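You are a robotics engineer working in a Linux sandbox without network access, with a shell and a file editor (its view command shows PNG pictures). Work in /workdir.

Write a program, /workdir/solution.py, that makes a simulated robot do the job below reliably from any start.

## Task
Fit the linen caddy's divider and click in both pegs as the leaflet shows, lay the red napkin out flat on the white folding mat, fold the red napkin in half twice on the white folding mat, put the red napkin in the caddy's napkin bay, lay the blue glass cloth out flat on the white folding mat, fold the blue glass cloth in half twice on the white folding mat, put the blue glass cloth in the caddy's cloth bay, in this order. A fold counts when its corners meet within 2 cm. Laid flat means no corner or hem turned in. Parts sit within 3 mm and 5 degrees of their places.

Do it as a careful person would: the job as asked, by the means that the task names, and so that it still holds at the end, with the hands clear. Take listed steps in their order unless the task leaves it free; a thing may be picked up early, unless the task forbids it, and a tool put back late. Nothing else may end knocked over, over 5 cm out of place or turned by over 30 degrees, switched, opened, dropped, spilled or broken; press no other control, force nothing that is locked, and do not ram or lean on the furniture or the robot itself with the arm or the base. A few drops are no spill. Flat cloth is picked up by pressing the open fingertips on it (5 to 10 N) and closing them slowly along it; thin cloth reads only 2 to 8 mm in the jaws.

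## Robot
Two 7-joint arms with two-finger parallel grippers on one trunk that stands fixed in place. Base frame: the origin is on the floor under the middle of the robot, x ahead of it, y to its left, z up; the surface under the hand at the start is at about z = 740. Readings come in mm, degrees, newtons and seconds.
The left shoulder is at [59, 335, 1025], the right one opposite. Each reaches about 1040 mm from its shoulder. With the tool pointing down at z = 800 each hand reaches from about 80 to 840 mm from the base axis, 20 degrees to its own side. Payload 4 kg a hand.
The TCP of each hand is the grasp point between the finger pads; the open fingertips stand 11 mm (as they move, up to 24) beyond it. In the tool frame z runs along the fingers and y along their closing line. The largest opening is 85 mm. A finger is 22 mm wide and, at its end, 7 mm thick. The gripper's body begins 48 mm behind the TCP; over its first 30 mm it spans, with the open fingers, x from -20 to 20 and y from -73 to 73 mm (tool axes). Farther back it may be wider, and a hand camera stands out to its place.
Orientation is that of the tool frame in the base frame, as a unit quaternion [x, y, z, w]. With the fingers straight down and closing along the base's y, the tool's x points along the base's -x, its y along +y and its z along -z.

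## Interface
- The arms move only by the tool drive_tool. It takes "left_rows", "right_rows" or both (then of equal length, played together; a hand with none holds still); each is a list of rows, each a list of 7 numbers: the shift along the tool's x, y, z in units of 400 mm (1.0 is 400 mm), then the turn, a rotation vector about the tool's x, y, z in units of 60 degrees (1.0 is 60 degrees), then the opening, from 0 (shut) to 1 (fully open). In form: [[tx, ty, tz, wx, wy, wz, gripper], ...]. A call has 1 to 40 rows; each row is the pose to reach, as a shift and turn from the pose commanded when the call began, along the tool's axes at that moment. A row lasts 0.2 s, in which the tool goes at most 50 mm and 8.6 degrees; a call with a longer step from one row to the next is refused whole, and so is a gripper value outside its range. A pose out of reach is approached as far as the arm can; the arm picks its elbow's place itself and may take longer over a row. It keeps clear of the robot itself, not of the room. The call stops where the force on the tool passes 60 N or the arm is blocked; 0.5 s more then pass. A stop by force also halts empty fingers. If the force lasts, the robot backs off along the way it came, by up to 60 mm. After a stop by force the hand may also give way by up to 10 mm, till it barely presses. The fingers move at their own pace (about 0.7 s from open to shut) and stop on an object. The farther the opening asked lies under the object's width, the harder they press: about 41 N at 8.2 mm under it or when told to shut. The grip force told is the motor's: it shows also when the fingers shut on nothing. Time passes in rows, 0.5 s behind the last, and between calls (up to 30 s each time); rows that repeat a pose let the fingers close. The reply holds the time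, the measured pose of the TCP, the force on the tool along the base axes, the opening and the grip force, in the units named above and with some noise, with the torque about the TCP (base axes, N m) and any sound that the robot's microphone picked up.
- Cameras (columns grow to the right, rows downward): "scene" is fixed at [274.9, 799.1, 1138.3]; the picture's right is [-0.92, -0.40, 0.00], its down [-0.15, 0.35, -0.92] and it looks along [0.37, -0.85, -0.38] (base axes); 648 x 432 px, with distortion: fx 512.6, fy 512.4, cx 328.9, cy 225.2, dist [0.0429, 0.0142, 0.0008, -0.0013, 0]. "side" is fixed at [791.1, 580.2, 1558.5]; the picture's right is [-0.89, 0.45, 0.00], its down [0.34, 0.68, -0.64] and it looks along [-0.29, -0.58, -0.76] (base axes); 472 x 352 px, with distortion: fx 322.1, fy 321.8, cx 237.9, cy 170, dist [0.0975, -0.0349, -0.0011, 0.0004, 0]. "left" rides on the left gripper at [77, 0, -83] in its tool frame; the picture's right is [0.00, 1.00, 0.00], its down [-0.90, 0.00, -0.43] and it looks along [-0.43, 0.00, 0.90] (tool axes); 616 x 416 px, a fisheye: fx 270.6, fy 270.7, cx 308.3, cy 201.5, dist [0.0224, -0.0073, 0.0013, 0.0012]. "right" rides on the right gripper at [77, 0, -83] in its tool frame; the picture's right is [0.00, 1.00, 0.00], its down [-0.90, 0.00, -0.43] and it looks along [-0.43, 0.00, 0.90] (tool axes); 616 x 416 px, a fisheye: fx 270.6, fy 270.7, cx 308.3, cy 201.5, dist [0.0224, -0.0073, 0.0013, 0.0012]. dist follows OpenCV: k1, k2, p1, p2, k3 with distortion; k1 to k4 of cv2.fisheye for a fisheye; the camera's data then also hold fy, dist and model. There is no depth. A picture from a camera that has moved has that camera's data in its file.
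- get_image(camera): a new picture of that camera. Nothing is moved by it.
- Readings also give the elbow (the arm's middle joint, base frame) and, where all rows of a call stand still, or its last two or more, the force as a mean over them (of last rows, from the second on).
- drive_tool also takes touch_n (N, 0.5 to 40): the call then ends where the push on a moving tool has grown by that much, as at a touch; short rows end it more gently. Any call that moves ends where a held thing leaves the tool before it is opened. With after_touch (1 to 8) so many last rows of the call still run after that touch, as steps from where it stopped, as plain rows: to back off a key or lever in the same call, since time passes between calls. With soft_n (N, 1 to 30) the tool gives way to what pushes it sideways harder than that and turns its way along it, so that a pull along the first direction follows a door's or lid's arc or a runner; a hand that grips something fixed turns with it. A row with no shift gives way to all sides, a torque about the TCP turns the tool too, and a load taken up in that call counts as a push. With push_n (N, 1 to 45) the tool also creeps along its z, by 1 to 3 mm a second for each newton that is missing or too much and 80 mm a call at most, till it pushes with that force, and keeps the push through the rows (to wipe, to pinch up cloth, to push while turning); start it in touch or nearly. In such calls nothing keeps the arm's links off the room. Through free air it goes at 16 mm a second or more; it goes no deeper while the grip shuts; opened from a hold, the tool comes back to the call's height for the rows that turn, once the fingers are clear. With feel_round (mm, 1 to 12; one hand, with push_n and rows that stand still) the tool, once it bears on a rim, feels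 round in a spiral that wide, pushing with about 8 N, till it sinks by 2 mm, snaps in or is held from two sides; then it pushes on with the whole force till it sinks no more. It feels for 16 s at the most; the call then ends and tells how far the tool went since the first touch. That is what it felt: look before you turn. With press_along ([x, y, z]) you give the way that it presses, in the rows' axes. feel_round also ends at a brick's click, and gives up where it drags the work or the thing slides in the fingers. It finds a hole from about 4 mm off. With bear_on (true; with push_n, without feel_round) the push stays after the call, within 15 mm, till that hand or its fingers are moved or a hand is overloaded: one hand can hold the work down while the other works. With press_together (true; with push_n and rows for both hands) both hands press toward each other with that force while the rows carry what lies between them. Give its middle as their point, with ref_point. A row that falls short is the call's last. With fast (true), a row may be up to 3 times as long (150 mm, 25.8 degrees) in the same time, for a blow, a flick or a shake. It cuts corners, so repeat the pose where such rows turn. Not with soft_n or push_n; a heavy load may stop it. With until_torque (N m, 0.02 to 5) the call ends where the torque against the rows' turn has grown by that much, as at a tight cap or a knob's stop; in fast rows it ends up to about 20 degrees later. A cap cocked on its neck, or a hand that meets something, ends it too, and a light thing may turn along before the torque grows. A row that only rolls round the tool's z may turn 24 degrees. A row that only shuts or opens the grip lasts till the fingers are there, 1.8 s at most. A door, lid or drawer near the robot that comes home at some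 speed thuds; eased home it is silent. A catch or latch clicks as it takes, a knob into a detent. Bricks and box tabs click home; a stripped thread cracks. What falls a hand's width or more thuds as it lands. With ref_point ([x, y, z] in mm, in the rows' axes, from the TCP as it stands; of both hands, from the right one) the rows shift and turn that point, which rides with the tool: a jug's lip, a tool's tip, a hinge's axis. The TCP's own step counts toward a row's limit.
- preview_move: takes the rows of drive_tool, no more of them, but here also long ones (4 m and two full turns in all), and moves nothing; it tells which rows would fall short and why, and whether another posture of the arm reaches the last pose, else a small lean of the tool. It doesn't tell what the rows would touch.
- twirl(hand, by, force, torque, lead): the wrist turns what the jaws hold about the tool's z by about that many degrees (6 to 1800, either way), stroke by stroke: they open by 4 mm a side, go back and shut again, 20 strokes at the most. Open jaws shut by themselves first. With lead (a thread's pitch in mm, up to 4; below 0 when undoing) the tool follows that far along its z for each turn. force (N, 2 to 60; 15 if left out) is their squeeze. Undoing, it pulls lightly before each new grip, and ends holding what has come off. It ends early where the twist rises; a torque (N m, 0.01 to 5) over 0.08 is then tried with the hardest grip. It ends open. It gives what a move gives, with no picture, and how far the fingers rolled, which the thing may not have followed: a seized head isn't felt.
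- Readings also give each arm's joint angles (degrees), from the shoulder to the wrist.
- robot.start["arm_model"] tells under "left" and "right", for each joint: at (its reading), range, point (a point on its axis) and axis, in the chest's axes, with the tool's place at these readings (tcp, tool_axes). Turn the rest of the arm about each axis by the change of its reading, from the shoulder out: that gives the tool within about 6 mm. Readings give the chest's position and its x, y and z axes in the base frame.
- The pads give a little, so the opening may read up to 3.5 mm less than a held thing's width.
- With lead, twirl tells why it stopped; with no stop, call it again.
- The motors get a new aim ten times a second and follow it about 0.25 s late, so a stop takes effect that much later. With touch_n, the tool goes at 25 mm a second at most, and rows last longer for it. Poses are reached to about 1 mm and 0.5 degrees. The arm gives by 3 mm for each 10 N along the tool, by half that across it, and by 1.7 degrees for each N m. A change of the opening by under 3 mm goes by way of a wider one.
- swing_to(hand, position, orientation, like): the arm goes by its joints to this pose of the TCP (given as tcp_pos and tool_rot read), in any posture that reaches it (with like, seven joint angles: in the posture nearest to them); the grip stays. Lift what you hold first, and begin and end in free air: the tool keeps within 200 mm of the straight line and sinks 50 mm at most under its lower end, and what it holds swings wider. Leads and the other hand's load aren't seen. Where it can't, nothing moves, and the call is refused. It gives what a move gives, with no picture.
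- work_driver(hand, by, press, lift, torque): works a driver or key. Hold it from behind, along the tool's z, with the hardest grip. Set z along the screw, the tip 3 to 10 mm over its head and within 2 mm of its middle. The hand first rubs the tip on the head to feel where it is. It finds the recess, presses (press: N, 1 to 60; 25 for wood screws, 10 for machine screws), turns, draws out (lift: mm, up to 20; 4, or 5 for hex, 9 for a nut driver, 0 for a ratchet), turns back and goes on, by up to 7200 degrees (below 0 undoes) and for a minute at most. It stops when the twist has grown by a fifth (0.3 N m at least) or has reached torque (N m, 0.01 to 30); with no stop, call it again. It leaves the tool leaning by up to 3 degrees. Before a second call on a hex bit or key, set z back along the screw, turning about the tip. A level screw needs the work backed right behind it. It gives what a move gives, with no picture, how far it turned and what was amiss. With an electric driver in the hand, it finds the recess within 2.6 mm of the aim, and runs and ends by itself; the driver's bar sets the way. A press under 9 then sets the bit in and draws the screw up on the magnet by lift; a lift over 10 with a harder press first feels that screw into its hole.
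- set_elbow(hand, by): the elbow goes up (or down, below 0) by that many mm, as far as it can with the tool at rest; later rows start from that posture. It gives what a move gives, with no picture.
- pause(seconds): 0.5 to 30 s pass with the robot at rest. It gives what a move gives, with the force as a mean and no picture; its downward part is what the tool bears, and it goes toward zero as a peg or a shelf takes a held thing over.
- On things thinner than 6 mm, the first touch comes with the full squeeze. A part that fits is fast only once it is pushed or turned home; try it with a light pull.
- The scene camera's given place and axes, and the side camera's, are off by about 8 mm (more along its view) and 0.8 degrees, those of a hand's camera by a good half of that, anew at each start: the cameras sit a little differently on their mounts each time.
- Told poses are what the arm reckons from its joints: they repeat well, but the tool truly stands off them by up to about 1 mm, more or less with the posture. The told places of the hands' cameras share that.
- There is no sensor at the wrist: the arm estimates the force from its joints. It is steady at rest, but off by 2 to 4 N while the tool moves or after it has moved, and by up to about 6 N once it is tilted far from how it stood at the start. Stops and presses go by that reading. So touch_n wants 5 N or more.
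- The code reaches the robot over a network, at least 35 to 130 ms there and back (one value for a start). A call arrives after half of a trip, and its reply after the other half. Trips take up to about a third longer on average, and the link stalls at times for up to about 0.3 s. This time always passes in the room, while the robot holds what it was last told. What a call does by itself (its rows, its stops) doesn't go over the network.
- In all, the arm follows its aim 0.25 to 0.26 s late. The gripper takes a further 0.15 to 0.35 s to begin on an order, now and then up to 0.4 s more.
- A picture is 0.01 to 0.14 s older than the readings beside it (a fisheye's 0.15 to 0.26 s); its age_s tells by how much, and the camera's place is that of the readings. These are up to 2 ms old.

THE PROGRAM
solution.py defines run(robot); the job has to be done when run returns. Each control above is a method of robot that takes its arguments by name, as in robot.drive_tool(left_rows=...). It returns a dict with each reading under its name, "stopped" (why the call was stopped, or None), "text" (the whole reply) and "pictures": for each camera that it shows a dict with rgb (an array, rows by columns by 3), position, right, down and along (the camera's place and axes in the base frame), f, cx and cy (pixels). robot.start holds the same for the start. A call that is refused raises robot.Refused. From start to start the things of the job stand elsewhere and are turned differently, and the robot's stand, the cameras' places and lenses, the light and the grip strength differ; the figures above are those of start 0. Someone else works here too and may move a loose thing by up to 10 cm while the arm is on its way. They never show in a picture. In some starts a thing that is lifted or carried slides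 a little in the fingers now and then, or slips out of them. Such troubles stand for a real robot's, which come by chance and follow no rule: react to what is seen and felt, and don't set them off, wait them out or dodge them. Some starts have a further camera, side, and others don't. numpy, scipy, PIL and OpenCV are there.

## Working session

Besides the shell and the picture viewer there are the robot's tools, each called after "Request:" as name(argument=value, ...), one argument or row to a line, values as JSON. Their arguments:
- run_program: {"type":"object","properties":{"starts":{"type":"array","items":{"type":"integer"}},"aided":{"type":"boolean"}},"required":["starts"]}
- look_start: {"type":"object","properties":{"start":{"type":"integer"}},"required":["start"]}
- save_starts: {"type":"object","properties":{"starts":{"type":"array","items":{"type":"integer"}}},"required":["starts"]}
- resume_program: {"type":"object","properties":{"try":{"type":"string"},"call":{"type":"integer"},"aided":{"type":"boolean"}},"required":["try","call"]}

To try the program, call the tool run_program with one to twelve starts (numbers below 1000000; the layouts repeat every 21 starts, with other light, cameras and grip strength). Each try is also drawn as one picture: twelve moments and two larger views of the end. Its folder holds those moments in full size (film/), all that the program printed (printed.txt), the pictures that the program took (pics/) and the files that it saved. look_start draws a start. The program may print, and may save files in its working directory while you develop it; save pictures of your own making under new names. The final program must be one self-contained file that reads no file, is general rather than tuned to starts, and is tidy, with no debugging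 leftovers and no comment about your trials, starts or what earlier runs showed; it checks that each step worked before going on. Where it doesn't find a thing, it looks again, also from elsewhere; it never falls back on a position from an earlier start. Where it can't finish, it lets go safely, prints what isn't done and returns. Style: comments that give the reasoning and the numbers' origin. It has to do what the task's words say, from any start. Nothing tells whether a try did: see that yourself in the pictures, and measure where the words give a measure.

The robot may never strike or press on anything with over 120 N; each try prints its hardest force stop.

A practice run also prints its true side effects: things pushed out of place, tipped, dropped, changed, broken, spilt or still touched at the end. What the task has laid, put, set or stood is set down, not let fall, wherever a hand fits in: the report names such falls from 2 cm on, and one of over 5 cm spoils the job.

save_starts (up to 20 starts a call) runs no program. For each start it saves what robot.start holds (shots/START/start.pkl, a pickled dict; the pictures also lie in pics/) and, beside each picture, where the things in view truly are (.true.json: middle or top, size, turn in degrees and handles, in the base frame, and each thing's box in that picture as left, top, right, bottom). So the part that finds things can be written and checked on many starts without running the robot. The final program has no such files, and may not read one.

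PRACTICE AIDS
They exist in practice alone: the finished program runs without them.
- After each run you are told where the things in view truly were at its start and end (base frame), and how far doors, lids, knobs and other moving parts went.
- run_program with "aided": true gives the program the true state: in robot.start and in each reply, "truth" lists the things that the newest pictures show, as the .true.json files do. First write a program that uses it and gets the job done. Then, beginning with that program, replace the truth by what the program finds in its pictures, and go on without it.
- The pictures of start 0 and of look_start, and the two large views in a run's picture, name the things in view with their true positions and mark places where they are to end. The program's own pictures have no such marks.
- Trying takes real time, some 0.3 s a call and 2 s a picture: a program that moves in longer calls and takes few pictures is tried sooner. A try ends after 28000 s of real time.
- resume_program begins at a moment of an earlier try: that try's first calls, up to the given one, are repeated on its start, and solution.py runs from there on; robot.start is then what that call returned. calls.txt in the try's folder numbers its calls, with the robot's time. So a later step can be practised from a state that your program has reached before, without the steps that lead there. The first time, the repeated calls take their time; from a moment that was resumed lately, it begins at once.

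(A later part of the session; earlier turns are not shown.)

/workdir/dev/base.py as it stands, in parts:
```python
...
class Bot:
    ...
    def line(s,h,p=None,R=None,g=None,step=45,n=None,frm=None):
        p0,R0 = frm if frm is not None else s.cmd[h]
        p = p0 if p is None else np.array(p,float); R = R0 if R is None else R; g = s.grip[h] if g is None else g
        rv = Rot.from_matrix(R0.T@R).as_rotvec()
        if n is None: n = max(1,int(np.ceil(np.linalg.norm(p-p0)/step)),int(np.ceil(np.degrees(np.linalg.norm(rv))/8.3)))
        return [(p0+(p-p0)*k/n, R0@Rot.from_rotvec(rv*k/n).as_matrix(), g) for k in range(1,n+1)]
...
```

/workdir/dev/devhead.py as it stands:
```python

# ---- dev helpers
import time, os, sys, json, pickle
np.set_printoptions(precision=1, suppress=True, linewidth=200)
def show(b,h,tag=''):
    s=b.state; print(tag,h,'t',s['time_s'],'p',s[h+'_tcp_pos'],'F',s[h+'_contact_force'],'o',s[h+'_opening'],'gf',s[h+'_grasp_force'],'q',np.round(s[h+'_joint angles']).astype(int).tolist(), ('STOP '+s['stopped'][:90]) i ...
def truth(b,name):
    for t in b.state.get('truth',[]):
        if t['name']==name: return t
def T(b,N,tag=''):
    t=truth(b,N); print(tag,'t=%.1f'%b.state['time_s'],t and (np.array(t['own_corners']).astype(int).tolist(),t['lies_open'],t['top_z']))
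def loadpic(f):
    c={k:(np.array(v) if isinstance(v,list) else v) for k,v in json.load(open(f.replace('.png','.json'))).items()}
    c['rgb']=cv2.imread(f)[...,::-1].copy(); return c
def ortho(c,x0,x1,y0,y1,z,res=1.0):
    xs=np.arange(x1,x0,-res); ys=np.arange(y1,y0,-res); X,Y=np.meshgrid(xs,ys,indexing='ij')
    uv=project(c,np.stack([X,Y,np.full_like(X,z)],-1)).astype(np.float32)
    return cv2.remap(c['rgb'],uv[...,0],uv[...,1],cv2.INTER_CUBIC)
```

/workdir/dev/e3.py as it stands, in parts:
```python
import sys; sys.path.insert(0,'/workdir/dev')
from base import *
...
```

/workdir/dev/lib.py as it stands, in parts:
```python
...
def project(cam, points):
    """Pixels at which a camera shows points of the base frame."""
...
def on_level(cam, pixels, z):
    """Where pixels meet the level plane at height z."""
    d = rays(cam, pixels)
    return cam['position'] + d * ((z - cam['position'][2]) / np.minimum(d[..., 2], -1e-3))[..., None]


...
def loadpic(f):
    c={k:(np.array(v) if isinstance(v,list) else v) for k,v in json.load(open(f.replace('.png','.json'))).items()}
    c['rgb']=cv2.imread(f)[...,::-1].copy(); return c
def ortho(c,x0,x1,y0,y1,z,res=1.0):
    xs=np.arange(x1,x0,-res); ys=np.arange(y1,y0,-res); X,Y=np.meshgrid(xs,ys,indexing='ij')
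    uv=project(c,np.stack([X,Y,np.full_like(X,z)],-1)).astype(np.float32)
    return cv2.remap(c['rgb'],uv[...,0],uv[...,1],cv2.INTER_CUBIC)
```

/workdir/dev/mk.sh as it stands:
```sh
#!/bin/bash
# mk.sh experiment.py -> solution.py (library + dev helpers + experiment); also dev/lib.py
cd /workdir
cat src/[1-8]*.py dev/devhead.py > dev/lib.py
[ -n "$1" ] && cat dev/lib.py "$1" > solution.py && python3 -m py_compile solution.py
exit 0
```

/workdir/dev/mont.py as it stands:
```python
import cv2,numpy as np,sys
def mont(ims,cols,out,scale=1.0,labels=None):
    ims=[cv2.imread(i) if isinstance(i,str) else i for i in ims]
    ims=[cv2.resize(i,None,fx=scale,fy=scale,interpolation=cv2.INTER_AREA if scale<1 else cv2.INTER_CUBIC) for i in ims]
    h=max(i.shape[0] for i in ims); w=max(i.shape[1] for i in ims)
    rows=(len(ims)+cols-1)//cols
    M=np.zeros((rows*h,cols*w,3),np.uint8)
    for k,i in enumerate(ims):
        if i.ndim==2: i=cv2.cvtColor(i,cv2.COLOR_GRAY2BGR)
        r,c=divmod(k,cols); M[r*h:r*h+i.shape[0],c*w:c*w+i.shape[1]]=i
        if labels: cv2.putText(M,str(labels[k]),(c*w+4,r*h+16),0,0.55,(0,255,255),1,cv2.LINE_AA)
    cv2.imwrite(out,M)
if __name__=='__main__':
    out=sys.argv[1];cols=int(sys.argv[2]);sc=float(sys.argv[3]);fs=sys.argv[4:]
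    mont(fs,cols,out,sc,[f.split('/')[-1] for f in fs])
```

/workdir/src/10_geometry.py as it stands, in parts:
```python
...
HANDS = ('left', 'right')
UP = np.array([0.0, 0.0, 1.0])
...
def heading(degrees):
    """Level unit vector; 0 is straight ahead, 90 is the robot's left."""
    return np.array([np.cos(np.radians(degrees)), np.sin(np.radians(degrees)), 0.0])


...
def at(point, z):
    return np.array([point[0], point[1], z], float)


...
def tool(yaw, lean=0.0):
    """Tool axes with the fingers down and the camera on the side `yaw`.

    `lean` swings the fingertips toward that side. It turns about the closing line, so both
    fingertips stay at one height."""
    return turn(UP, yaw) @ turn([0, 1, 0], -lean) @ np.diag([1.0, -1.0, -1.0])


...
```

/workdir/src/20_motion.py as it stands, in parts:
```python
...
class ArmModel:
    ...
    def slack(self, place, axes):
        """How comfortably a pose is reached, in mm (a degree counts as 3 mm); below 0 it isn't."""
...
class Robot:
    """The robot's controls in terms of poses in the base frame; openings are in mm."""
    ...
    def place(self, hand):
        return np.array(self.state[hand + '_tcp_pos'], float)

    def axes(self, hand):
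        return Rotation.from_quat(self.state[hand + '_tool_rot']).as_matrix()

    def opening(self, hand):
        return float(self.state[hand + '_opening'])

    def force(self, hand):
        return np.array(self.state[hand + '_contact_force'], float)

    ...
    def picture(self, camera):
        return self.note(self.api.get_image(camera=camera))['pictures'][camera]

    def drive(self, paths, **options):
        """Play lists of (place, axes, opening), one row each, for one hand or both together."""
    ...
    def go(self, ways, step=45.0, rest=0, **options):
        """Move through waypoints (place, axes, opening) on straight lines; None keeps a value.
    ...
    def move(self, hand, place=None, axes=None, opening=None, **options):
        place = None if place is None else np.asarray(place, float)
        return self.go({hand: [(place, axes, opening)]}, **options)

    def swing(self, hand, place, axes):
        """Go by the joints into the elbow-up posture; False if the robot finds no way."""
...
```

Request:
run_program(
  starts=[0,2,18],
)

```text
start 0: the program ran to its end; ended at 36 s after 10 calls; force stops 0; side effects: none; picture: runs/006_start0/film.png
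truly, at the start (base frame, mm): caddy divider middle [737.0, -29.0, 779.0], turned -86.0 degrees; red marker peg middle [802.0, -79.0, 754.0], turned -17.0 degrees; blue marker peg middle [627.0, -157.0, 756.0], turned 151.0 degrees; red napkin middle [448.0, -328.0, 759.0], its own corners [[470.0, -340.0, 741.0], [373.0, -248.0, 741.0], [367.0, -292.0, 741.0], [442.0, -376.0, 741.0]], 25% lying open; white folding mat top [498.0, -35.0, 742.0], turned 90.0 degrees; caddy's napkin bay top [439.0, 253.0, 744.0], turned 90.0 degrees; blue glass cloth middle [591.0, -462.0, 762.0], its own corners [[521.0, -461.0, 743.0], [561.0, -524.0, 741.0], [643.0, -514.0, 741.0], [577.0, -440.0, 741.0]], 23% lying open; caddy's cloth bay top [635.0, 253.0, 744.0], turned 90.0 degrees; linen caddy middle [537.0, 266.0, 760.0], turned 0.0 degrees; parts holder middle [720.0, -30.0, 754.0], turned -86.0 degrees
truly, at the end (base frame, mm): caddy divider middle [737.0, -29.0, 779.0], turned -86.0 degrees; red marker peg middle [802.0, -79.0, 754.0], turned -17.0 degrees; blue marker peg middle [627.0, -157.0, 756.0], turned 151.0 degrees; red napkin middle [448.0, -328.0, 759.0], its own corners [[470.0, -340.0, 741.0], [373.0, -248.0, 741.0], [367.0, -292.0, 741.0], [442.0, -376.0, 741.0]], 25% lying open; white folding mat top [498.0, -35.0, 742.0], turned 90.0 degrees; caddy's napkin bay top [439.0, 253.0, 744.0], turned 90.0 degrees; blue glass cloth middle [591.0, -462.0, 762.0], its own corners [[521.0, -461.0, 743.0], [561.0, -524.0, 741.0], [643.0, -514.0, 741.0], [577.0, -440.0, 741.0]], 23% lying open; caddy's cloth bay top [635.0, 253.0, 744.0], turned 90.0 degrees; linen caddy middle [537.0, 266.0, 760.0], turned 0.0 degrees; leaflet middle [938.0, -210.0, 1493.0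], turned -90.0 degrees; descaler carton middle [439.0, 540.0, 749.0], turned -4.0 degrees; test strip case middle [564.0, 545.0, 748.0], turned 5.0 degrees
 left t 0.0 p [518.3, 161.0, 1013.4] F [0.0, 0.0, 0.0] o 85.3 gf 0.0 q [-6, 33, -46, 78, 23, 79, 141] 
[ 13.3   1.9   0.  113.5   8.6  40.6 -18.7] 85.71566848419658
True
 left t 8.8 p [480.1, 260.7, 1029.9] F [-1.2, -1.3, 1.0] o 85.3 gf 0.0 q [6, 2, -8, 113, 9, 40, -19] 
 right t 8.8 p [432.9, -329.5, 1069.0] F [0.5, -0.7, -0.2] o 85.3 gf 0.0 q [120, -36, 83, 94, 35, 91, 141] 
[ 13.3   1.8   0.  113.5   8.6  40.5 -18.7] 85.70768260268096
True
 right t 17.6 p [479.3, -260.0, 1029.9] F [-0.5, 0.8, -0.5] o 85.3 gf 0.0 q [29, 1, 16, 114, 8, 40, -18] 
taken
slack 80 [  6.  10.   0. 126.  -0.  43.  84.] right t 20.8 p [350.2, -299.7, 899.8] F [-0.2, 0.3, -1.0] o 85.3 gf 0.0 q [17, 10, 13, 126, -3, 43, 88] 
slack 65 [12. 44.  0. 82.  1. 34. -2.] right t 23.4 p [701.1, -198.4, 850.2] F [-0.9, 0.7, -0.7] o 85.3 gf 0.0 q [28, 46, 29, 82, -33, 39, 23] 
slack 59 [41.  7.  0. 97. -5. 32.  7.] right t 26.1 p [478.0, 58.8, 1150.7] F [0.0, 0.4, -1.3] o 85.3 gf 0.2 q [63, 6, 24, 98, -11, 32, 12] 
slack 77 [  4.  33.   0. 109.   0.  38. -94.] right t 30.2 p [479.7, -299.2, 818.0] F [-1.8, 0.5, 1.3] o 85.3 gf 0.2 q [32, 38, 41, 111, -36, 45, -60] 
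slack 65 [  6.   3.   0. 118.   4.  34.  -9.] right t 33.1 p [479.9, -299.8, 1000.5] F [0.7, 0.3, -0.6] o 85.3 gf 0.1 q [39, 3, 35, 119, 1, 34, -4] 
slack -245 [  2.  78.   0.   2.  -0. 117.  -2.] right t 36.0 p [730.7, -299.3, 1119.7] F [-0.7, 0.9, -0.9] o 85.3 gf 0.1 q [3, 56, 32, 2, -30, 112, -2] 
time_s: 36.0
left_tcp_pos: [480.1, 259.9, 1030.1]
left_tool_rot: [0.976, 0.0, 0.216, 0.002]
left_contact_force: [-1.4, -0.6, 1.5]
left_wrist_torque: [0.22, -0.14, 0.14]
left_opening: 85.3
left_grasp_force: 0.2
left_joint angles: [5.6, 2.0, -7.8, 113.4, 8.8, 40.4, -18.7]
left_elbow: [75.0, 334.0, 1445.1]
right_tcp_pos: [730.7, -299.3, 1119.7]
right_tool_rot: [0.996, 0.002, 0.088, 0.001]
right_conta
ngles: [3.4, 55.8, 31.5, 2.0, -30.3, 112.3, -1.8]
right_elbow: [409.9, -315.0, 1257.9]
right hand out of reach, approached as far as the arm can: row 7 (row 7: joint 4 at its end (1 is at the shoulder); short by 18.0 mm and 1.0 degrees)
right joints allow a turn about the tool's z of: [170.0, -170.0]
chest position: [0.0, 0.0, 1024.7]
chest axes: [[1.0, 0.0, 0.0], [0.0, 1.0, 0.0], [0.0, 0.0, 1.0]]
['right hand out of reach, approached as far as the arm can', "right joints allow a turn about the tool's z of"]

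start 2: the program ran to its end; ended at 33 s after 10 calls; force stops 0; side effects: none; picture: runs/006_start2/film.png
truly, at the start (base frame, mm): caddy divider middle [738.0, -37.0, 779.0], turned -89.0 degrees; red marker peg middle [790.0, 111.0, 754.0], turned -141.0 degrees; blue marker peg middle [710.0, 88.0, 754.0], turned 102.0 degrees; red napkin middle [448.0, -328.0, 759.0], its own corners [[470.0, -340.0, 741.0], [372.0, -248.0, 741.0], [367.0, -292.0, 741.0], [442.0, -377.0, 741.0]], 25% lying open; white folding mat top [497.0, -35.0, 742.0], turned 90.0 degrees; caddy's napkin bay top [439.0, 253.0, 744.0], turned 90.0 degrees; blue glass cloth middle [591.0, -462.0, 762.0], its own corners [[521.0, -461.0, 743.0], [560.0, -524.0, 741.0], [642.0, -514.0, 741.0], [577.0, -440.0, 741.0]], 23% lying open; caddy's cloth bay top [635.0, 253.0, 744.0], turned 90.0 degrees; descaler carton middle [439.0, 540.0, 749.0], turned -4.0 degrees; brown mailer right inner wall middle [462.0, 652.0, 741.0], turned to 0.0 degrees (shut 90.0, open 0.0); brown mailer right wall top middle [462.0, 689.0, 741.0], turned to 0.0 degrees (shut 90.0, open 0.0); test strip case middle [564.0, 545.0, 748.0], turned 5.0 degrees; brown mailer right outer wall middle [462.0, 727.0, 741.0], turned to -0.0 degrees (shut 90.0, open 0.0); brown mailer right front ear middle [375.0, 741.0, 741.0], turned to -0.0 degrees (shut 90.0, open 0.0); brown mailer right back ear middle [549.0, 741.0, 741.0], turned to 0.0 degrees (shut 90.0, open 0.0); brown mailer right lid wing middle [637.0, 747.0, 741.0], turned to 0.0 degrees (shut 90.0, open 0.0)
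truly, at the end (base frame, mm): caddy divider middle [738.0, -37.0, 779.0], turned -89.0 degrees; red marker peg middle [790.0, 111.0, 754.0], turned -141.0 degrees; blue marker peg middle [710.0, 88.0, 754.0], turned 102.0 degrees; red napkin middle [448.0, -328.0, 759.0], its own corners [[470.0, -340.0, 741.0], [372.0, -248.0, 741.0], [367.0, -292.0, 741.0], [442.0, -377.0, 741.0]], 25% lying open; white folding mat top [497.0, -35.0, 742.0], turned 90.0 degrees; caddy's napkin bay top [439.0, 253.0, 744.0], turned 90.0 degrees; blue glass cloth middle [591.0, -462.0, 762.0], its own corners [[521.0, -461.0, 743.0], [560.0, -524.0, 741.0], [642.0, -514.0, 741.0], [577.0, -440.0, 741.0]], 23% lying open; caddy's cloth bay top [635.0, 253.0, 744.0], turned 90.0 degrees; linen caddy middle [537.0, 265.0, 760.0], turned 0.0 degrees; descaler carton middle [439.0, 540.0, 749.0], turned -4.0 degrees; test strip case middle [564.0, 545.0, 748.0], turned 5.0 degrees
truly, parts that move: brown mailer right inner wall turns from 90 (shut) to 0 (open) degrees: 0 at the start, 0 to 0 on the way, 0 at the end; brown mailer right wall top turns from 90 (shut) to 0 (open) degrees: 0 at the start, 0 to 0 on the way, 0 at the end; brown mailer right outer wall turns from 90 (shut) to 0 (open) degrees: -0 at the start, -0 to -0 on the way, -0 at the end; brown mailer right front ear turns from 90 (shut) to 0 (open) degrees: -0 at the start, -0 to -0 on the way, -0 at the end; brown mailer right back ear turns from 90 (shut) to 0 (open) degrees: 0 at the start, 0 to 0 on the way, 0 at the end; brown mailer right lid wing turns from 90 (shut) to 0 (open) degrees: 0 at the start, 0 to 0 on the way, 0 at the end
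 left t 0.0 p [448.3, 600.5, 1099.0] F [0.0, 0.0, 0.0] o 85.0 gf 0.1 q [-16, 23, 30, 70, -11, 90, -135] 
[ 13.3   1.8   0.  113.5   8.6  40.5 -18.7] 85.71212001442238
True
 left t 6.6 p [479.6, 260.1, 1030.2] F [-1.5, 0.3, 0.1] o 85.0 gf 0.0 q [8, 2, -6, 113, 10, 41, -20] 
 right t 6.6 p [503.0, -374.4, 1037.3] F [-1.0, -0.7, -0.6] o 85.0 gf 0.0 q [29, 24, 52, 86, -19, 79, -155] 
[ 13.3   1.8   0.  113.6   8.6  40.5 -18.7] 85.68257383851171
True
 right t 14.2 p [479.8, -260.2, 1030.3] F [-0.4, 0.0, -1.6] o 85.0 gf 0.1 q [23, 2, 10, 114, 8, 41, -18] 
taken
slack 80 [  6.  10.   0. 126.  -0.  43.  84.] right t 17.3 p [349.9, -299.3, 899.0] F [-0.9, -0.2, -0.1] o 85.0 gf 0.1 q [11, 10, 7, 127, -2, 43, 87] 
slack 66 [12. 44.  0. 82.  1. 34. -2.] right t 20.0 p [700.7, -200.4, 850.8] F [-1.5, -0.6, -1.2] o 85.0 gf 0.0 q [25, 46, 23, 82, -27, 37, 18] 
slack 59 [41.  7.  0. 97. -5. 31.  7.] right t 23.0 p [477.8, 58.9, 1149.2] F [-2.3, -0.5, -0.2] o 85.0 gf 0.0 q [54, 6, 14, 98, -9, 31, 10] 
slack 77 [  4.  33.   0. 109.   0.  38. -94.] right t 27.0 p [480.1, -299.6, 819.8] F [-1.6, -0.7, 0.0] o 85.0 gf 0.0 q [30, 37, 38, 110, -33, 44, -63] 
slack 65 [  6.   3.   0. 118.   4.  34.  -9.] right t 30.0 p [480.0, -299.3, 999.9] F [-1.3, 0.0, -1.3] o 85.0 gf 0.1 q [36, 2, 32, 120, 2, 33, -6] 
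slack -245 [  2.  78.   0.   2.  -0. 117.  -2.] right t 32.9 p [731.5, -301.8, 1118.0] F [-1.2, -0.4, -1.0] o 85.0 gf 0.1 q [3, 56, 29, 2, -28, 112, -2] 
time_s: 32.9
left_tcp_pos: [480.2, 260.1, 1030.1]
left_tool_rot: [0.976, 0.002, 0.216, -0.001]
left_contact_force: [-0.9, -1.7, -0.6]
left_wrist_torque: [0.35, -0.04, -0.15]
left_opening: 85.0
left_grasp_force: 0.1
left_joint angles: [8.3, 2.1, -5.5, 113.3, 9.4, 40.7, -19.8]
left_elbow: [75.0, 333.0, 1444.9]
right_tcp_pos: [731.5, -301.8, 1118.0]
right_tool_rot: [0.996, -0.001, 0.087, 0.0]
right_c
les: [3.2, 55.9, 29.4, 2.2, -28.4, 112.1, -1.9]
right_elbow: [410.0, -316.9, 1258.1]
right hand out of reach, approached as far as the arm can: row 7 (row 7: joint 4 at its end (1 is at the shoulder); short by 18.0 mm and 1.0 degrees)
right joints allow a turn about the tool's z of: [170.0, -170.0]
chest position: [-0.0, -0.1, 1024.8]
chest axes: [[1.0, 0.0, 0.0], [0.0, 1.0, 0.0], [0.0, 0.0, 1.0]]
['right hand out of reach, approached as far as the arm can', "right joints allow a turn about the tool's z of"]

start 18: the program ran to its end; ended at 37 s after 10 calls; force stops 0; side effects: none; picture: runs/006_start18/film.png
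truly, at the start (base frame, mm): caddy divider middle [725.0, -35.0, 779.0], turned -90.0 degrees; red marker peg middle [755.0, -163.0, 754.0], turned 36.0 degrees; blue marker peg middle [746.0, 119.0, 754.0], turned -7.0 degrees; red napkin middle [448.0, -328.0, 759.0], its own corners [[470.0, -340.0, 741.0], [373.0, -248.0, 741.0], [367.0, -292.0, 741.0], [442.0, -376.0, 741.0]], 25% lying open; white folding mat top [498.0, -35.0, 742.0], turned 90.0 degrees; caddy's napkin bay top [439.0, 253.0, 744.0], turned 90.0 degrees; blue glass cloth middle [591.0, -462.0, 762.0], its own corners [[521.0, -461.0, 743.0], [561.0, -524.0, 741.0], [643.0, -514.0, 741.0], [577.0, -440.0, 741.0]], 23% lying open; caddy's cloth bay top [635.0, 253.0, 744.0], turned 90.0 degrees; linen caddy middle [537.0, 266.0, 760.0], turned 0.0 degrees; parts holder middle [708.0, -35.0, 754.0], turned -90.0 degrees
truly, at the end (base frame, mm): caddy divider middle [725.0, -35.0, 779.0], turned -90.0 degrees; red marker peg middle [755.0, -163.0, 754.0], turned 36.0 degrees; blue marker peg middle [746.0, 119.0, 754.0], turned -7.0 degrees; red napkin middle [448.0, -328.0, 759.0], its own corners [[470.0, -340.0, 741.0], [373.0, -248.0, 741.0], [367.0, -292.0, 741.0], [442.0, -376.0, 741.0]], 25% lying open; white folding mat top [498.0, -35.0, 742.0], turned 90.0 degrees; caddy's napkin bay top [439.0, 253.0, 744.0], turned 90.0 degrees; blue glass cloth middle [591.0, -462.0, 762.0], its own corners [[521.0, -461.0, 743.0], [561.0, -524.0, 741.0], [643.0, -514.0, 741.0], [577.0, -440.0, 741.0]], 23% lying open; caddy's cloth bay top [635.0, 253.0, 744.0], turned 90.0 degrees; linen caddy middle [537.0, 266.0, 760.0], turned 0.0 degrees; descaler carton middle [439.0, 540.0, 749.0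], turned -4.0 degrees; test strip case middle [564.0, 545.0, 748.0], turned 5.0 degrees
 left t 0.0 p [454.6, 70.1, 1101.7] F [0.0, 0.0, 0.0] o 85.3 gf 0.1 q [23, 23, -17, 68, 6, 90, 141] 
[ 13.4   1.8   0.  113.5   8.6  40.5 -18.7] 85.70754639677975
True
 left t 8.8 p [480.0, 259.8, 1030.4] F [0.6, -2.8, -1.0] o 85.3 gf 0.0 q [17, 2, 4, 114, 8, 40, -19] 
 right t 8.8 p [479.2, -255.6, 1073.0] F [0.2, 0.2, 0.0] o 85.3 gf 0.1 q [-34, 34, -78, 81, 34, 90, 139] 
[ 13.3   1.8   0.  113.6   8.6  40.5 -18.7] 85.60381749095212
True
 right t 17.6 p [480.4, -259.8, 1029.9] F [-0.9, -0.7, -0.6] o 85.3 gf 0.1 q [5, 2, -9, 113, 9, 40, -19] 
taken
slack 80 [  6.  10.   0. 126.  -0.  43.  84.] right t 20.8 p [350.1, -299.7, 900.1] F [0.3, 1.1, 1.9] o 85.3 gf 0.0 q [-4, 11, -12, 126, 3, 43, 81] 
slack 65 [12. 44.  0. 82.  1. 34. -2.] right t 23.6 p [701.0, -201.3, 849.8] F [-1.0, 0.3, -0.5] o 85.3 gf 0.0 q [18, 44, 11, 82, -13, 34, 8] 
slack 59 [41.  7.  0. 97. -5. 32.  7.] right t 26.5 p [478.9, 60.0, 1150.6] F [-1.9, -0.9, -0.6] o 85.3 gf 0.0 q [39, 7, -2, 97, -4, 32, 6] 
slack 77 [  4.  33.   0. 109.   0.  38. -94.] right t 30.5 p [480.3, -298.6, 818.3] F [0.9, -1.0, 1.2] o 85.3 gf 0.1 q [20, 34, 23, 110, -21, 40, -75] 
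slack 65 [  6.   3.   0. 118.   4.  34.  -9.] right t 33.6 p [479.8, -300.5, 1000.1] F [-0.6, 0.3, -0.6] o 85.3 gf 0.1 q [18, 3, 13, 119, 3, 34, -7] 
slack -245 [  2.  78.   0.   2.  -0. 117.  -2.] right t 36.6 p [731.3, -301.3, 1119.1] F [-0.1, 0.7, -0.5] o 85.3 gf 0.1 q [3, 56, 16, 3, -15, 112, -2] 
time_s: 36.6
left_tcp_pos: [479.9, 260.1, 1030.0]
left_tool_rot: [0.976, -0.001, 0.217, 0.0]
left_contact_force: [-0.9, -2.2, -1.5]
left_wrist_torque: [0.38, -0.08, 0.23]
left_opening: 85.3
left_grasp_force: 0.0
left_joint angles: [17.3, 1.7, 4.0, 113.7, 8.5, 40.4, -18.5]
left_elbow: [74.0, 331.0, 1445.0]
right_tcp_pos: [731.3, -301.3, 1119.1]
right_tool_rot: [0.996, 0.0, 0.089, -0.001]
right_cont
ngles: [2.9, 55.8, 15.6, 2.6, -14.8, 111.6, -1.9]
right_elbow: [409.0, -318.2, 1259.9]
right hand out of reach, approached as far as the arm can: row 7 (row 7: joint 4 at its end (1 is at the shoulder); short by 18.0 mm and 1.0 degrees)
right joints allow a turn about the tool's z of: [170.0, -170.0]
chest position: [0.1, 0.0, 1024.8]
chest axes: [[1.0, 0.0, 0.0], [0.0, 1.0, 0.0], [0.0, 0.0, 1.0]]
['right hand out of reach, approached as far as the arm can', "right joints allow a turn about the tool's z of"]
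```

```bash
cd /workdir; cat >> dev/devhead.py <<'E'
_logf=None
def log(*a):
    global _logf
    if _logf is None: _logf=open('log.txt','w')
    _logf.write(' '.join(str(x) for x in a)+'\n'); _logf.flush()
_print=print
print=log
E
cat > dev/prim.py <<'E'
def lean_for(b,h,p,yaw,leans=(0,10,-10,20,-20,30,-30,40,-40,50,-50),need=15):
    best=max(leans,key=lambda l:min(b.arm[h].slack(p,tool(yaw,l)),need)-abs(l)*0.01)
    return best
def tipoff(R,lean): return 23*R[:,2]-np.clip(lean/8,-1,1)*8*R[:,0]
def pinch(b,items,z=742,w=40,push=7,n=3):
    """items: hand->(point,yaw)"""
    P={}
    for h,(p,yaw) in items.items():
        l=lean_for(b,h,at(p,z+24),yaw); R=tool(yaw,l); P[h]=(at(p,z)-tipoff(R,l),R)
    b.go({h:[(p+UP*60,R,w),(p+UP*9,R,w)] for h,(p,R) in P.items()})
    for h,(p,R) in P.items():
        b.move(h,p-UP*10,R,step=4,touch_n=6); show(b,h,'touch')
        p0,R0=b.place(h),b.axes(h)
        b.drive({h:[(p0+[0.3*(i%2),0,0],R0,g) for i,g in enumerate(list(np.linspace(w,0,n+1))[1:]+[0])]},push_n=push); show(b,h,'pinched')
def home(b):
    for h,s in (('left',1),('right',-1)): b.swing(h,np.array([480,s*260,1030.]),tool(0,25))
def corners(b,N): return np.array(truth(b,N)['own_corners'])
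E
cat > dev/e5.py <<'E'
def run(robot):
    t0=time.time()
    b=Robot(robot); N='red napkin'; m=np.array(truth(b,'white folding mat')['top']); home(b); b.picture('right')
    c=corners(b,N); A=c[1]; u=heading(-45)
    pinch(b,{'right':(A+u*20,-45)}); b.picture('right')
    h='right'; R=tool(45,30)
    b.go({h:[(b.place(h)+UP*200,None,None),(at(m+[-20,70,0],1180),R,None)]},rest=3); show(b,h); b.picture(h); T(b,N)
    b.go({h:[(at(m+[-20,10,0],1120),R,None),(at(m+[-20,-230,0],830),tool(90,10),None),(at(m+[-20,-290,0],790),tool(90,10),None)]},step=35); show(b,h); b.picture(h); T(b,N)
    b.move('left',at(m+[-30,30,0],950),tool(-30,25),rest=1); b.picture('left'); T(b,N); show(b,'left'); print(time.time()-t0)
E
cat dev/prim.py dev/e5.py > /tmp/e.py; dev/mk.sh /tmp/e.py
```

```text
(no output)
```

Request:
run_program(
  starts=[18],
  aided=true,
)

```text
start 18: the program ran to its end; ended at 38 s after 13 calls; force stops 0; side effects: table napkin is still touched; picture: runs/007_start18/film.png
truly, at the start (base frame, mm): caddy divider middle [725.0, -35.0, 779.0], turned -90.0 degrees; red marker peg middle [755.0, -163.0, 754.0], turned 36.0 degrees; blue marker peg middle [746.0, 119.0, 754.0], turned -7.0 degrees; red napkin middle [448.0, -328.0, 759.0], its own corners [[470.0, -340.0, 741.0], [373.0, -248.0, 741.0], [367.0, -292.0, 741.0], [442.0, -376.0, 741.0]], 25% lying open; white folding mat top [498.0, -35.0, 742.0], turned 90.0 degrees; caddy's napkin bay top [439.0, 253.0, 744.0], turned 90.0 degrees; blue glass cloth middle [591.0, -462.0, 762.0], its own corners [[521.0, -461.0, 743.0], [561.0, -524.0, 741.0], [643.0, -514.0, 741.0], [577.0, -440.0, 741.0]], 23% lying open; caddy's cloth bay top [635.0, 253.0, 744.0], turned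 90.0 degrees; linen caddy middle [537.0, 266.0, 760.0], turned 0.0 degrees; parts holder middle [708.0, -35.0, 754.0], turned -90.0 degrees
truly, at the end (base frame, mm): caddy divider middle [725.0, -35.0, 779.0], turned -90.0 degrees; red marker peg middle [755.0, -163.0, 754.0], turned 36.0 degrees; blue marker peg middle [746.0, 119.0, 754.0], turned -7.0 degrees; red napkin middle [448.0, -336.0, 755.0], its own corners [[474.0, -340.0, 741.0], [386.0, -246.0, 741.0], [360.0, -295.0, 741.0], [440.0, -378.0, 741.0]], 26% lying open; white folding mat top [498.0, -35.0, 742.0], turned 90.0 degrees; caddy's napkin bay top [439.0, 253.0, 744.0], turned 90.0 degrees; blue glass cloth middle [591.0, -462.0, 762.0], its own corners [[521.0, -461.0, 743.0], [561.0, -524.0, 741.0], [643.0, -514.0, 741.0], [577.0, -440.0, 741.0]], 23% lying open; caddy's cloth bay top [635.0, 253.0, 744.0], turned 90.0 degrees; parts holder middle [708.0, -35.0, 754.0], turned -90.0 degrees; linen caddy middle [537.0, 266.0, 760.0], turned 0.0 degrees
```

```bash
cd /workdir; cat > dev/last.sh <<'E'
#!/bin/bash
# last.sh [cols] [scale] : log and montage of the newest run
cd /workdir; d=$(ls -dt runs/*/ | head -1); echo $d; cat $d/log.txt; wc -l < $d/calls.txt
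python3 dev/mont.py view/a.png ${1:-3} ${2:-0.85} $(ls $d/pics/*.png | grep -v /000_)
E
chmod +x dev/last.sh; dev/last.sh
```

```text
runs/007_start18/
touch right t 21.6 p [387.5, -262.4, 764.3] F [1.1, -0.3, 1.6] o 40.0 gf 0.0 q [10, 34, -2, 128, 4, 18, -61] STOP stopped in row 5 (right hand): the force on the tool changed by as much as was asked; the 
pinched right t 28.7 p [388.9, -261.8, 765.7] F [0.4, 1.9, 6.6] o 3.2 gf 2.5 q [10, 34, -2, 128, 4, 18, -61] 
 right t 29.9 p [388.0, -261.3, 805.0] F [0.2, -0.6, 0.2] o 0.0 gf 20.4 q [10, 28, -3, 126, 3, 26, -60] STOP stopped in row 3 (right hand): the held thing left the tool; the commanded pose is now the
 t=29.9 ([[470, -340, 741], [363, -260, 741], [360, -295, 741], [442, -376, 741]], 0.26, 808.0)
 right t 35.8 p [477.4, -325.6, 789.2] F [-0.2, 1.0, 1.1] o 0.0 gf 21.0 q [-24, 40, -25, 110, 10, 33, 86] 
 t=35.8 ([[474, -340, 741], [386, -246, 741], [360, -295, 741], [440, -378, 741]], 0.26, 793.0)
 t=38.1 ([[474, -340, 741], [386, -246, 741], [360, -295, 741], [440, -378, 741]], 0.26, 793.0)
 left t 38.1 p [467.2, -5.3, 949.6] F [-0.3, -1.1, -1.1] o 85.3 gf 0.0 q [36, 21, -8, 106, 17, 30, -26] 
59.492663860321045
13
```

View /workdir/view/a.png

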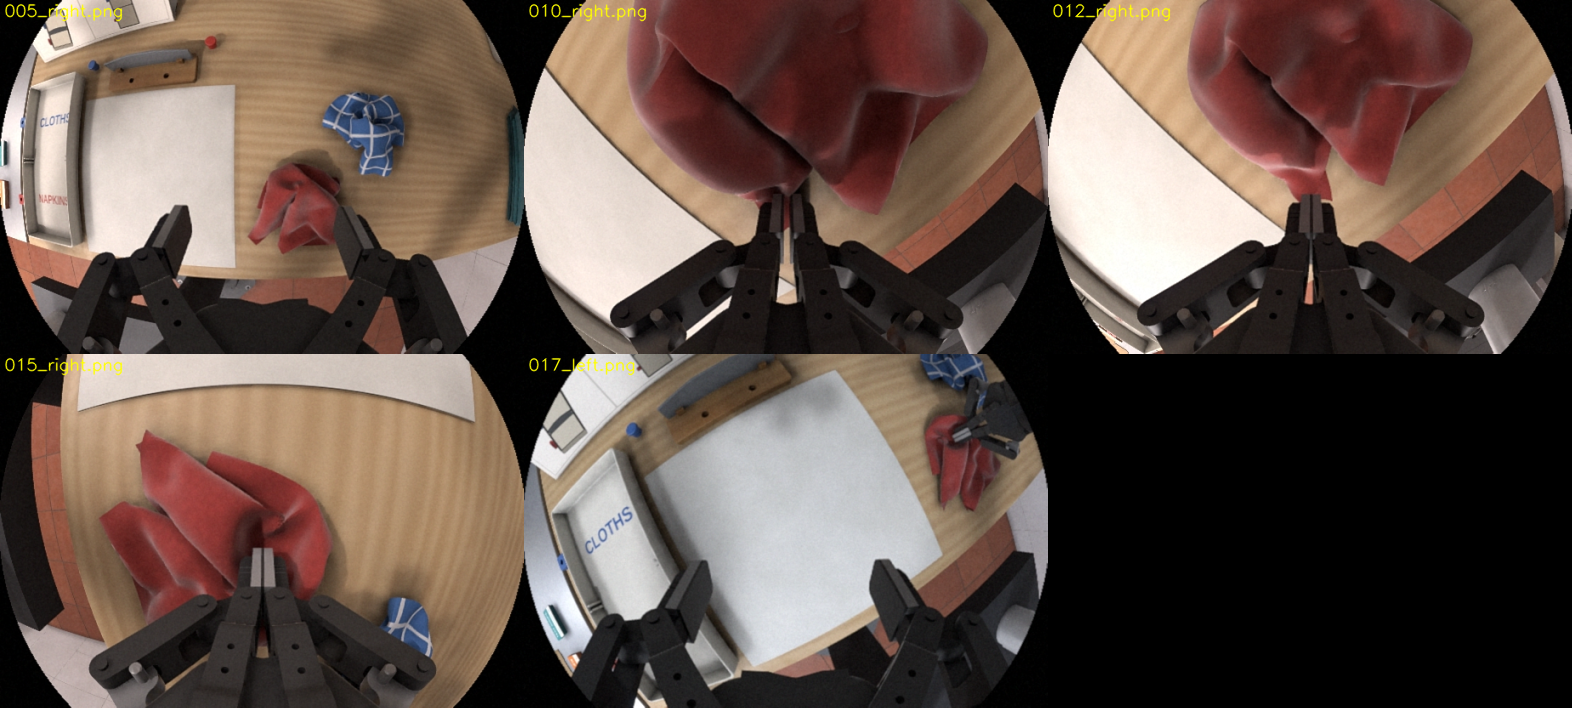

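```bash
cd /workdir; cat > dev/e5.py <<'E'
def run(robot):
    t0=time.time()
    b=Robot(robot); N='red napkin'; m=np.array(truth(b,'white folding mat')['top']); home(b)
    c=corners(b,N); A=c[1]; u=heading(-45)
    pinch(b,{'right':(A+u*17,45)}); b.picture('right')
    h='right'; R=tool(45,30)
    b.go({h:[(b.place(h)+UP*200,None,None),(at(m+[-20,70,0],1190),R,None)]},rest=3); show(b,h); b.picture(h); T(b,N)
    b.go({h:[(at(m+[-20,10,0],1130),R,None),(at(m+[-20,-230,0],830),tool(0,10),None),(at(m+[-20,-290,0],790),tool(0,10),None)]},step=35); show(b,h); b.picture(h); T(b,N)
    b.move('left',at(m+[-30,0,0],950),tool(-30,25),rest=1); b.picture('left'); T(b,N); show(b,'left'); print(time.time()-t0)
E
cat dev/prim.py dev/e5.py > /tmp/e.py; dev/mk.sh /tmp/e.py
```

```text
(no output)
```

Request:
run_program(
  starts=[18],
  aided=true,
)

```text
start 18: the program ran to its end; ended at 35 s after 12 calls; force stops 0; side effects: table napkin is still touched; picture: runs/008_start18/film.png
truly, at the start (base frame, mm): caddy divider middle [725.0, -35.0, 779.0], turned -90.0 degrees; red marker peg middle [755.0, -163.0, 754.0], turned 36.0 degrees; blue marker peg middle [746.0, 119.0, 754.0], turned -7.0 degrees; red napkin middle [448.0, -328.0, 759.0], its own corners [[470.0, -340.0, 741.0], [373.0, -248.0, 741.0], [367.0, -292.0, 741.0], [442.0, -376.0, 741.0]], 25% lying open; white folding mat top [498.0, -35.0, 742.0], turned 90.0 degrees; caddy's napkin bay top [439.0, 253.0, 744.0], turned 90.0 degrees; blue glass cloth middle [591.0, -462.0, 762.0], its own corners [[521.0, -461.0, 743.0], [561.0, -524.0, 741.0], [643.0, -514.0, 741.0], [577.0, -440.0, 741.0]], 23% lying open; caddy's cloth bay top [635.0, 253.0, 744.0], turned 90.0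 degrees; linen caddy middle [537.0, 266.0, 760.0], turned 0.0 degrees; parts holder middle [708.0, -35.0, 754.0], turned -90.0 degrees
truly, at the end (base frame, mm): caddy divider middle [725.0, -35.0, 779.0], turned -90.0 degrees; red marker peg middle [755.0, -163.0, 754.0], turned 36.0 degrees; blue marker peg middle [746.0, 119.0, 754.0], turned -7.0 degrees; red napkin middle [530.0, -181.0, 757.0], its own corners [[479.0, -78.0, 743.0], [481.0, -326.0, 765.0], [456.0, -127.0, 745.0], [551.0, -82.0, 743.0]], 35% lying open; white folding mat top [498.0, -35.0, 742.0], turned 90.0 degrees; caddy's napkin bay top [439.0, 253.0, 744.0], turned 90.0 degrees; blue glass cloth middle [591.0, -462.0, 762.0], its own corners [[521.0, -461.0, 743.0], [561.0, -524.0, 741.0], [643.0, -514.0, 741.0], [577.0, -440.0, 741.0]], 23% lying open; caddy's cloth bay top [635.0, 253.0, 744.0], turned 90.0 degrees; parts holder middle [708.0, -35.0, 754.0], turned -90.0 degrees; linen caddy middle [537.0, 266.0, 760.0], turned 0.0 degrees
```

```bash
cd /workdir; dev/last.sh 4 0.75
```

```text
runs/008_start18/
touch right t 21.4 p [385.4, -260.0, 764.6] F [1.1, 0.7, 2.5] o 40.0 gf 0.0 q [6, 35, -9, 128, 15, 19, 18] STOP stopped in row 4 (right hand): the force on the tool changed by as much as was asked; the 
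pinched right t 24.5 p [387.2, -259.9, 765.8] F [-0.8, 0.1, 8.2] o 2.5 gf 26.0 q [6, 34, -8, 128, 16, 18, 17] 
 right t 28.6 p [479.2, 34.8, 1187.0] F [-1.7, 0.3, 0.4] o 2.5 gf 26.1 q [20, 14, -27, 74, 6, 64, 0] 
 t=28.6 ([[449, 59, 923], [486, 42, 1164], [419, 72, 965], [539, -18, 837]], 0.15, 1192.0)
 right t 32.8 p [478.1, -325.1, 790.1] F [0.9, 0.6, 0.7] o 2.5 gf 26.4 q [-3, 33, -5, 121, 10, 16, -10] 
 t=32.8 ([[479, -78, 743], [481, -326, 765], [456, -127, 745], [551, -82, 743]], 0.35, 784.0)
 t=35.1 ([[479, -78, 743], [481, -326, 765], [456, -127, 745], [551, -82, 743]], 0.35, 784.0)
 left t 35.1 p [467.7, -35.8, 949.8] F [0.0, -1.8, -0.7] o 85.3 gf 0.0 q [39, 24, -9, 102, 19, 32, -31] 
68.91765594482422
12
```

View /workdir/view/a.png

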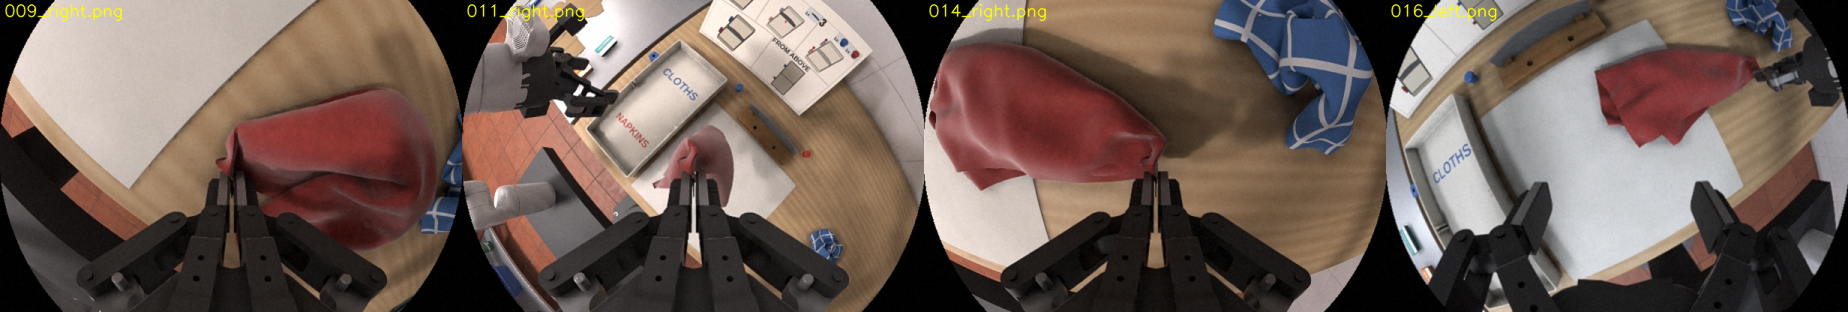

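```bash
cd /workdir; cat > dev/ov.py <<'E'
import sys,re; sys.path.insert(0,'/workdir/dev')
from lib import *
from mont import mont
def ov(f,cs=None,x0=280,x1=720,y0=-400,y1=180,z=743,res=0.8):
    c=loadpic(f); o=ortho(c,x0,x1,y0,y1,z,res)[...,::-1].copy()
    for x in range(int(np.ceil(x0/50)*50),int(x1),50): cv2.putText(o,str(x),(0,int((x1-x)/res)+4),0,0.35,(0,0,0),1); cv2.line(o,(25,int((x1-x)/res)),(32,int((x1-x)/res)),(0,0,0))
    for y in range(int(np.ceil(y0/50)*50),int(y1),50): cv2.putText(o,str(y),(int((y1-y)/res)-12,10),0,0.35,(0,0,0),1); cv2.line(o,(int((y1-y)/res),12),(int((y1-y)/res),19),(0,0,0))
    for k,p in enumerate(cs or []):
        q=on_level(c,project(c,np.array(p,float)),z); u=(int((y1-q[1])/res),int((x1-q[0])/res)); cv2.circle(o,u,3,(0,255,0),1); cv2.putText(o,str(k),(u[0]+4,u[1]-4),0,0.45,(0,200,0),1)
    return o
if __name__=='__main__':
    cv2.imwrite('/workdir/view/a.png',ov(sys.argv[1],eval(sys.argv[2]) if len(sys.argv)>2 else None))
E
python3 dev/ov.py runs/008_start18/pics/016_left.png "[[479, -78, 743], [481, -326, 765], [456, -127, 745], [551, -82, 743]]"
```

```text
(no output)
```

View /workdir/view/a.png

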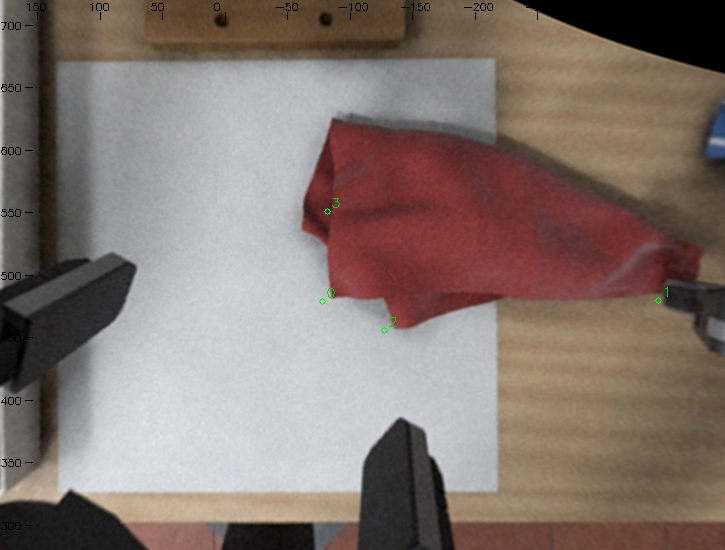

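```bash
cd /workdir; cat >> dev/prim.py <<'E'
M18=np.array([498.,-35,742])
def resumed(robot):
    robot.start.setdefault('arm_model',pickle.load(open('/workdir/shots/18/start.pkl','rb'))['arm_model'])
    b=Robot(robot)
    for h in HANDS:
        if b.opening(h)<15: b.asked[h]=0
    return b
def pair(c,gap,z,Rl,Rr): return {'left':(at(c+[0,gap/2,0],z),Rl,None),'right':(at(c-[0,gap/2,0],z),Rr,None)}
def both(*legs): return {h:[l[h] for l in legs] for h in HANDS}
def tips(b): return {h:b.place(h)+22*b.axes(h)[:,2] for h in HANDS}
E
cat > dev/e6.py <<'E'
def run(robot):
    t0=time.time()
    b=resumed(robot); N='red napkin'; m=M18; print(list(robot.start.keys()))
    c=corners(b,N); u=heading(-45)
    pinch(b,{'left':(c[2]+u*17,45)}); b.picture('left')
    Rl,Rr=tool(0,25),tool(0,25)
    b.go(both({h:(b.place(h)+UP*100,None,None) for h in HANDS},pair(m+[130,0,0],170,1080,Rl,Rr)),rest=2); T(b,N)
    for g in (190,210,225,240,255):
        b.go(both(pair(m+[130,0,0],g,1080,Rl,Rr)),rest=2); show(b,'left',g); show(b,'right'); T(b,N)
        if abs(b.force('left')[1]-b.force('right')[1])>8: break
    b.picture('left'); b.picture('scene')
    b.go(both(pair(m+[150,0,0],g,1030,Rl,Rr),pair(m+[-90,0,0],g,800,Rl,Rr),pair(m+[-130,0,0],g,775,tool(0,0),tool(0,0))),step=35); T(b,N)
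    b.go({h:[(None,None,30)]*2+[(b.place(h)+UP*40,None,30)] for h in HANDS})
    b.go({'left':[(np.array([480,260,1030.]),tool(0,25),85)],'right':[(at(m+[-60,0,0],960),tool(0,25),85)]},rest=1); b.picture('right'); T(b,N); print(time.time()-t0)
E
cat dev/prim.py dev/e6.py > /tmp/e.py; dev/mk.sh /tmp/e.py
```

```text
(no output)
```

Request:
resume_program(
  try="008_start18",
  call=12,
  aided=true,
)

```text
start 18: the program ran to its end; ended at 64 s after 13 calls; force stops 0; side effects: none; picture: runs/009_start18/film.png
truly, at the start (base frame, mm): caddy divider middle [725.0, -35.0, 779.0], turned -90.0 degrees; red marker peg middle [755.0, -163.0, 754.0], turned 36.0 degrees; blue marker peg middle [746.0, 119.0, 754.0], turned -7.0 degrees; red napkin middle [448.0, -328.0, 759.0], its own corners [[470.0, -340.0, 741.0], [373.0, -248.0, 741.0], [367.0, -292.0, 741.0], [442.0, -376.0, 741.0]], 25% lying open; white folding mat top [498.0, -35.0, 742.0], turned 90.0 degrees; caddy's napkin bay top [439.0, 253.0, 744.0], turned 90.0 degrees; blue glass cloth middle [591.0, -462.0, 762.0], its own corners [[521.0, -461.0, 743.0], [561.0, -524.0, 741.0], [643.0, -514.0, 741.0], [577.0, -440.0, 741.0]], 23% lying open; caddy's cloth bay top [635.0, 253.0, 744.0], turned 90.0 degrees; linen caddy middle [537.0, 266.0, 760.0], turned 0.0 degrees; parts holder middle [708.0, -35.0, 754.0], turned -90.0 degrees
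truly, at the end (base frame, mm): caddy divider middle [725.0, -35.0, 779.0], turned -90.0 degrees; red marker peg middle [755.0, -163.0, 754.0], turned 36.0 degrees; blue marker peg middle [746.0, 119.0, 754.0], turned -7.0 degrees; red napkin middle [428.0, 14.0, 751.0], its own corners [[365.0, 110.0, 743.0], [361.0, -126.0, 752.0], [359.0, 80.0, 747.0], [485.0, 29.0, 743.0]], 36% lying open; white folding mat top [498.0, -35.0, 742.0], turned 90.0 degrees; caddy's napkin bay top [439.0, 253.0, 744.0], turned 90.0 degrees; blue glass cloth middle [591.0, -462.0, 762.0], its own corners [[521.0, -461.0, 743.0], [561.0, -524.0, 741.0], [643.0, -514.0, 741.0], [577.0, -440.0, 741.0]], 23% lying open; caddy's cloth bay top [635.0, 253.0, 744.0], turned 90.0 degrees; linen caddy middle [537.0, 266.0, 760.0], turned 0.0 degrees; parts holder middle [708.0, -35.0, 754.0], turned -90.0 degrees; descaler carton middle [439.0, 540.0, 749.0], turned -4.0 degrees; test strip case middle [564.0, 545.0, 748.0], turned 5.0 degrees
```

```bash
cd /workdir; dev/last.sh 4 0.75
```

```text
runs/009_start18/
['stopped', 'text', 'time_s', 'left_tcp_pos', 'left_tool_rot', 'left_contact_force', 'left_wrist_torque', 'left_opening', 'left_grasp_force', 'left_joint angles', 'left_elbow', 'right_tcp_pos', 'right_tool_rot', 'right_contact_force', 'right_wrist_torque', 'right_opening', 'right_grasp_force', 'right_joint angles', 'right_elbow', 'chest position', 'chest axes', 'taken', 'truth', 'pictures', 'arm_model']
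touch left t 39.9 p [468.7, -138.8, 766.1] F [0.7, -0.5, 0.4] o 40.0 gf 0.2 q [52, 58, 6, 65, -6, 57, -91] STOP stopped in row 5 (left hand): the force on the tool changed by as much as was asked; the c
pinched left t 47.5 p [471.2, -142.7, 767.8] F [2.1, -3.3, 7.4] o 6.5 gf 6.9 q [51, 58, 6, 65, -6, 57, -90] 
 t=50.8 ([[627, 76, 1063], [638, -120, 1057], [634, 53, 1062], [639, 51, 948]], 0.2, 1082.0)
190 left t 52.0 p [628.3, 59.1, 1079.5] F [-0.2, -3.4, -2.0] o 2.5 gf 25.5 q [33, 29, 3, 68, 12, 63, -34] 
 right t 52.0 p [627.6, -130.0, 1080.2] F [-0.7, 1.7, 0.1] o 2.5 gf 26.1 q [20, 24, -8, 75, 16, 59, -32] 
 t=52.0 ([[629, 84, 1067], [637, -130, 1056], [636, 60, 1068], [634, 60, 953]], 0.19, 1087.0)
210 left t 53.2 p [626.6, 63.2, 1080.9] F [-0.7, -10.4, -1.2] o 2.5 gf 25.8 q [33, 28, 3, 69, 12, 62, -33] 
 right t 53.2 p [626.4, -132.8, 1080.1] F [-1.5, 9.8, -0.3] o 2.5 gf 25.8 q [19, 24, -8, 76, 15, 58, -30] 
 t=53.2 ([[627, 88, 1068], [636, -132, 1057], [634, 63, 1069], [630, 65, 954]], 0.19, 1088.0)
 t=57.7 ([[366, 92, 749], [371, -135, 750], [372, 66, 764], [485, 29, 743]], 0.35, 775.0)
 t=63.4 ([[365, 110, 743], [361, -126, 752], [359, 80, 747], [485, 29, 743]], 0.36, 771.0)
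100.00755047798157
25
```

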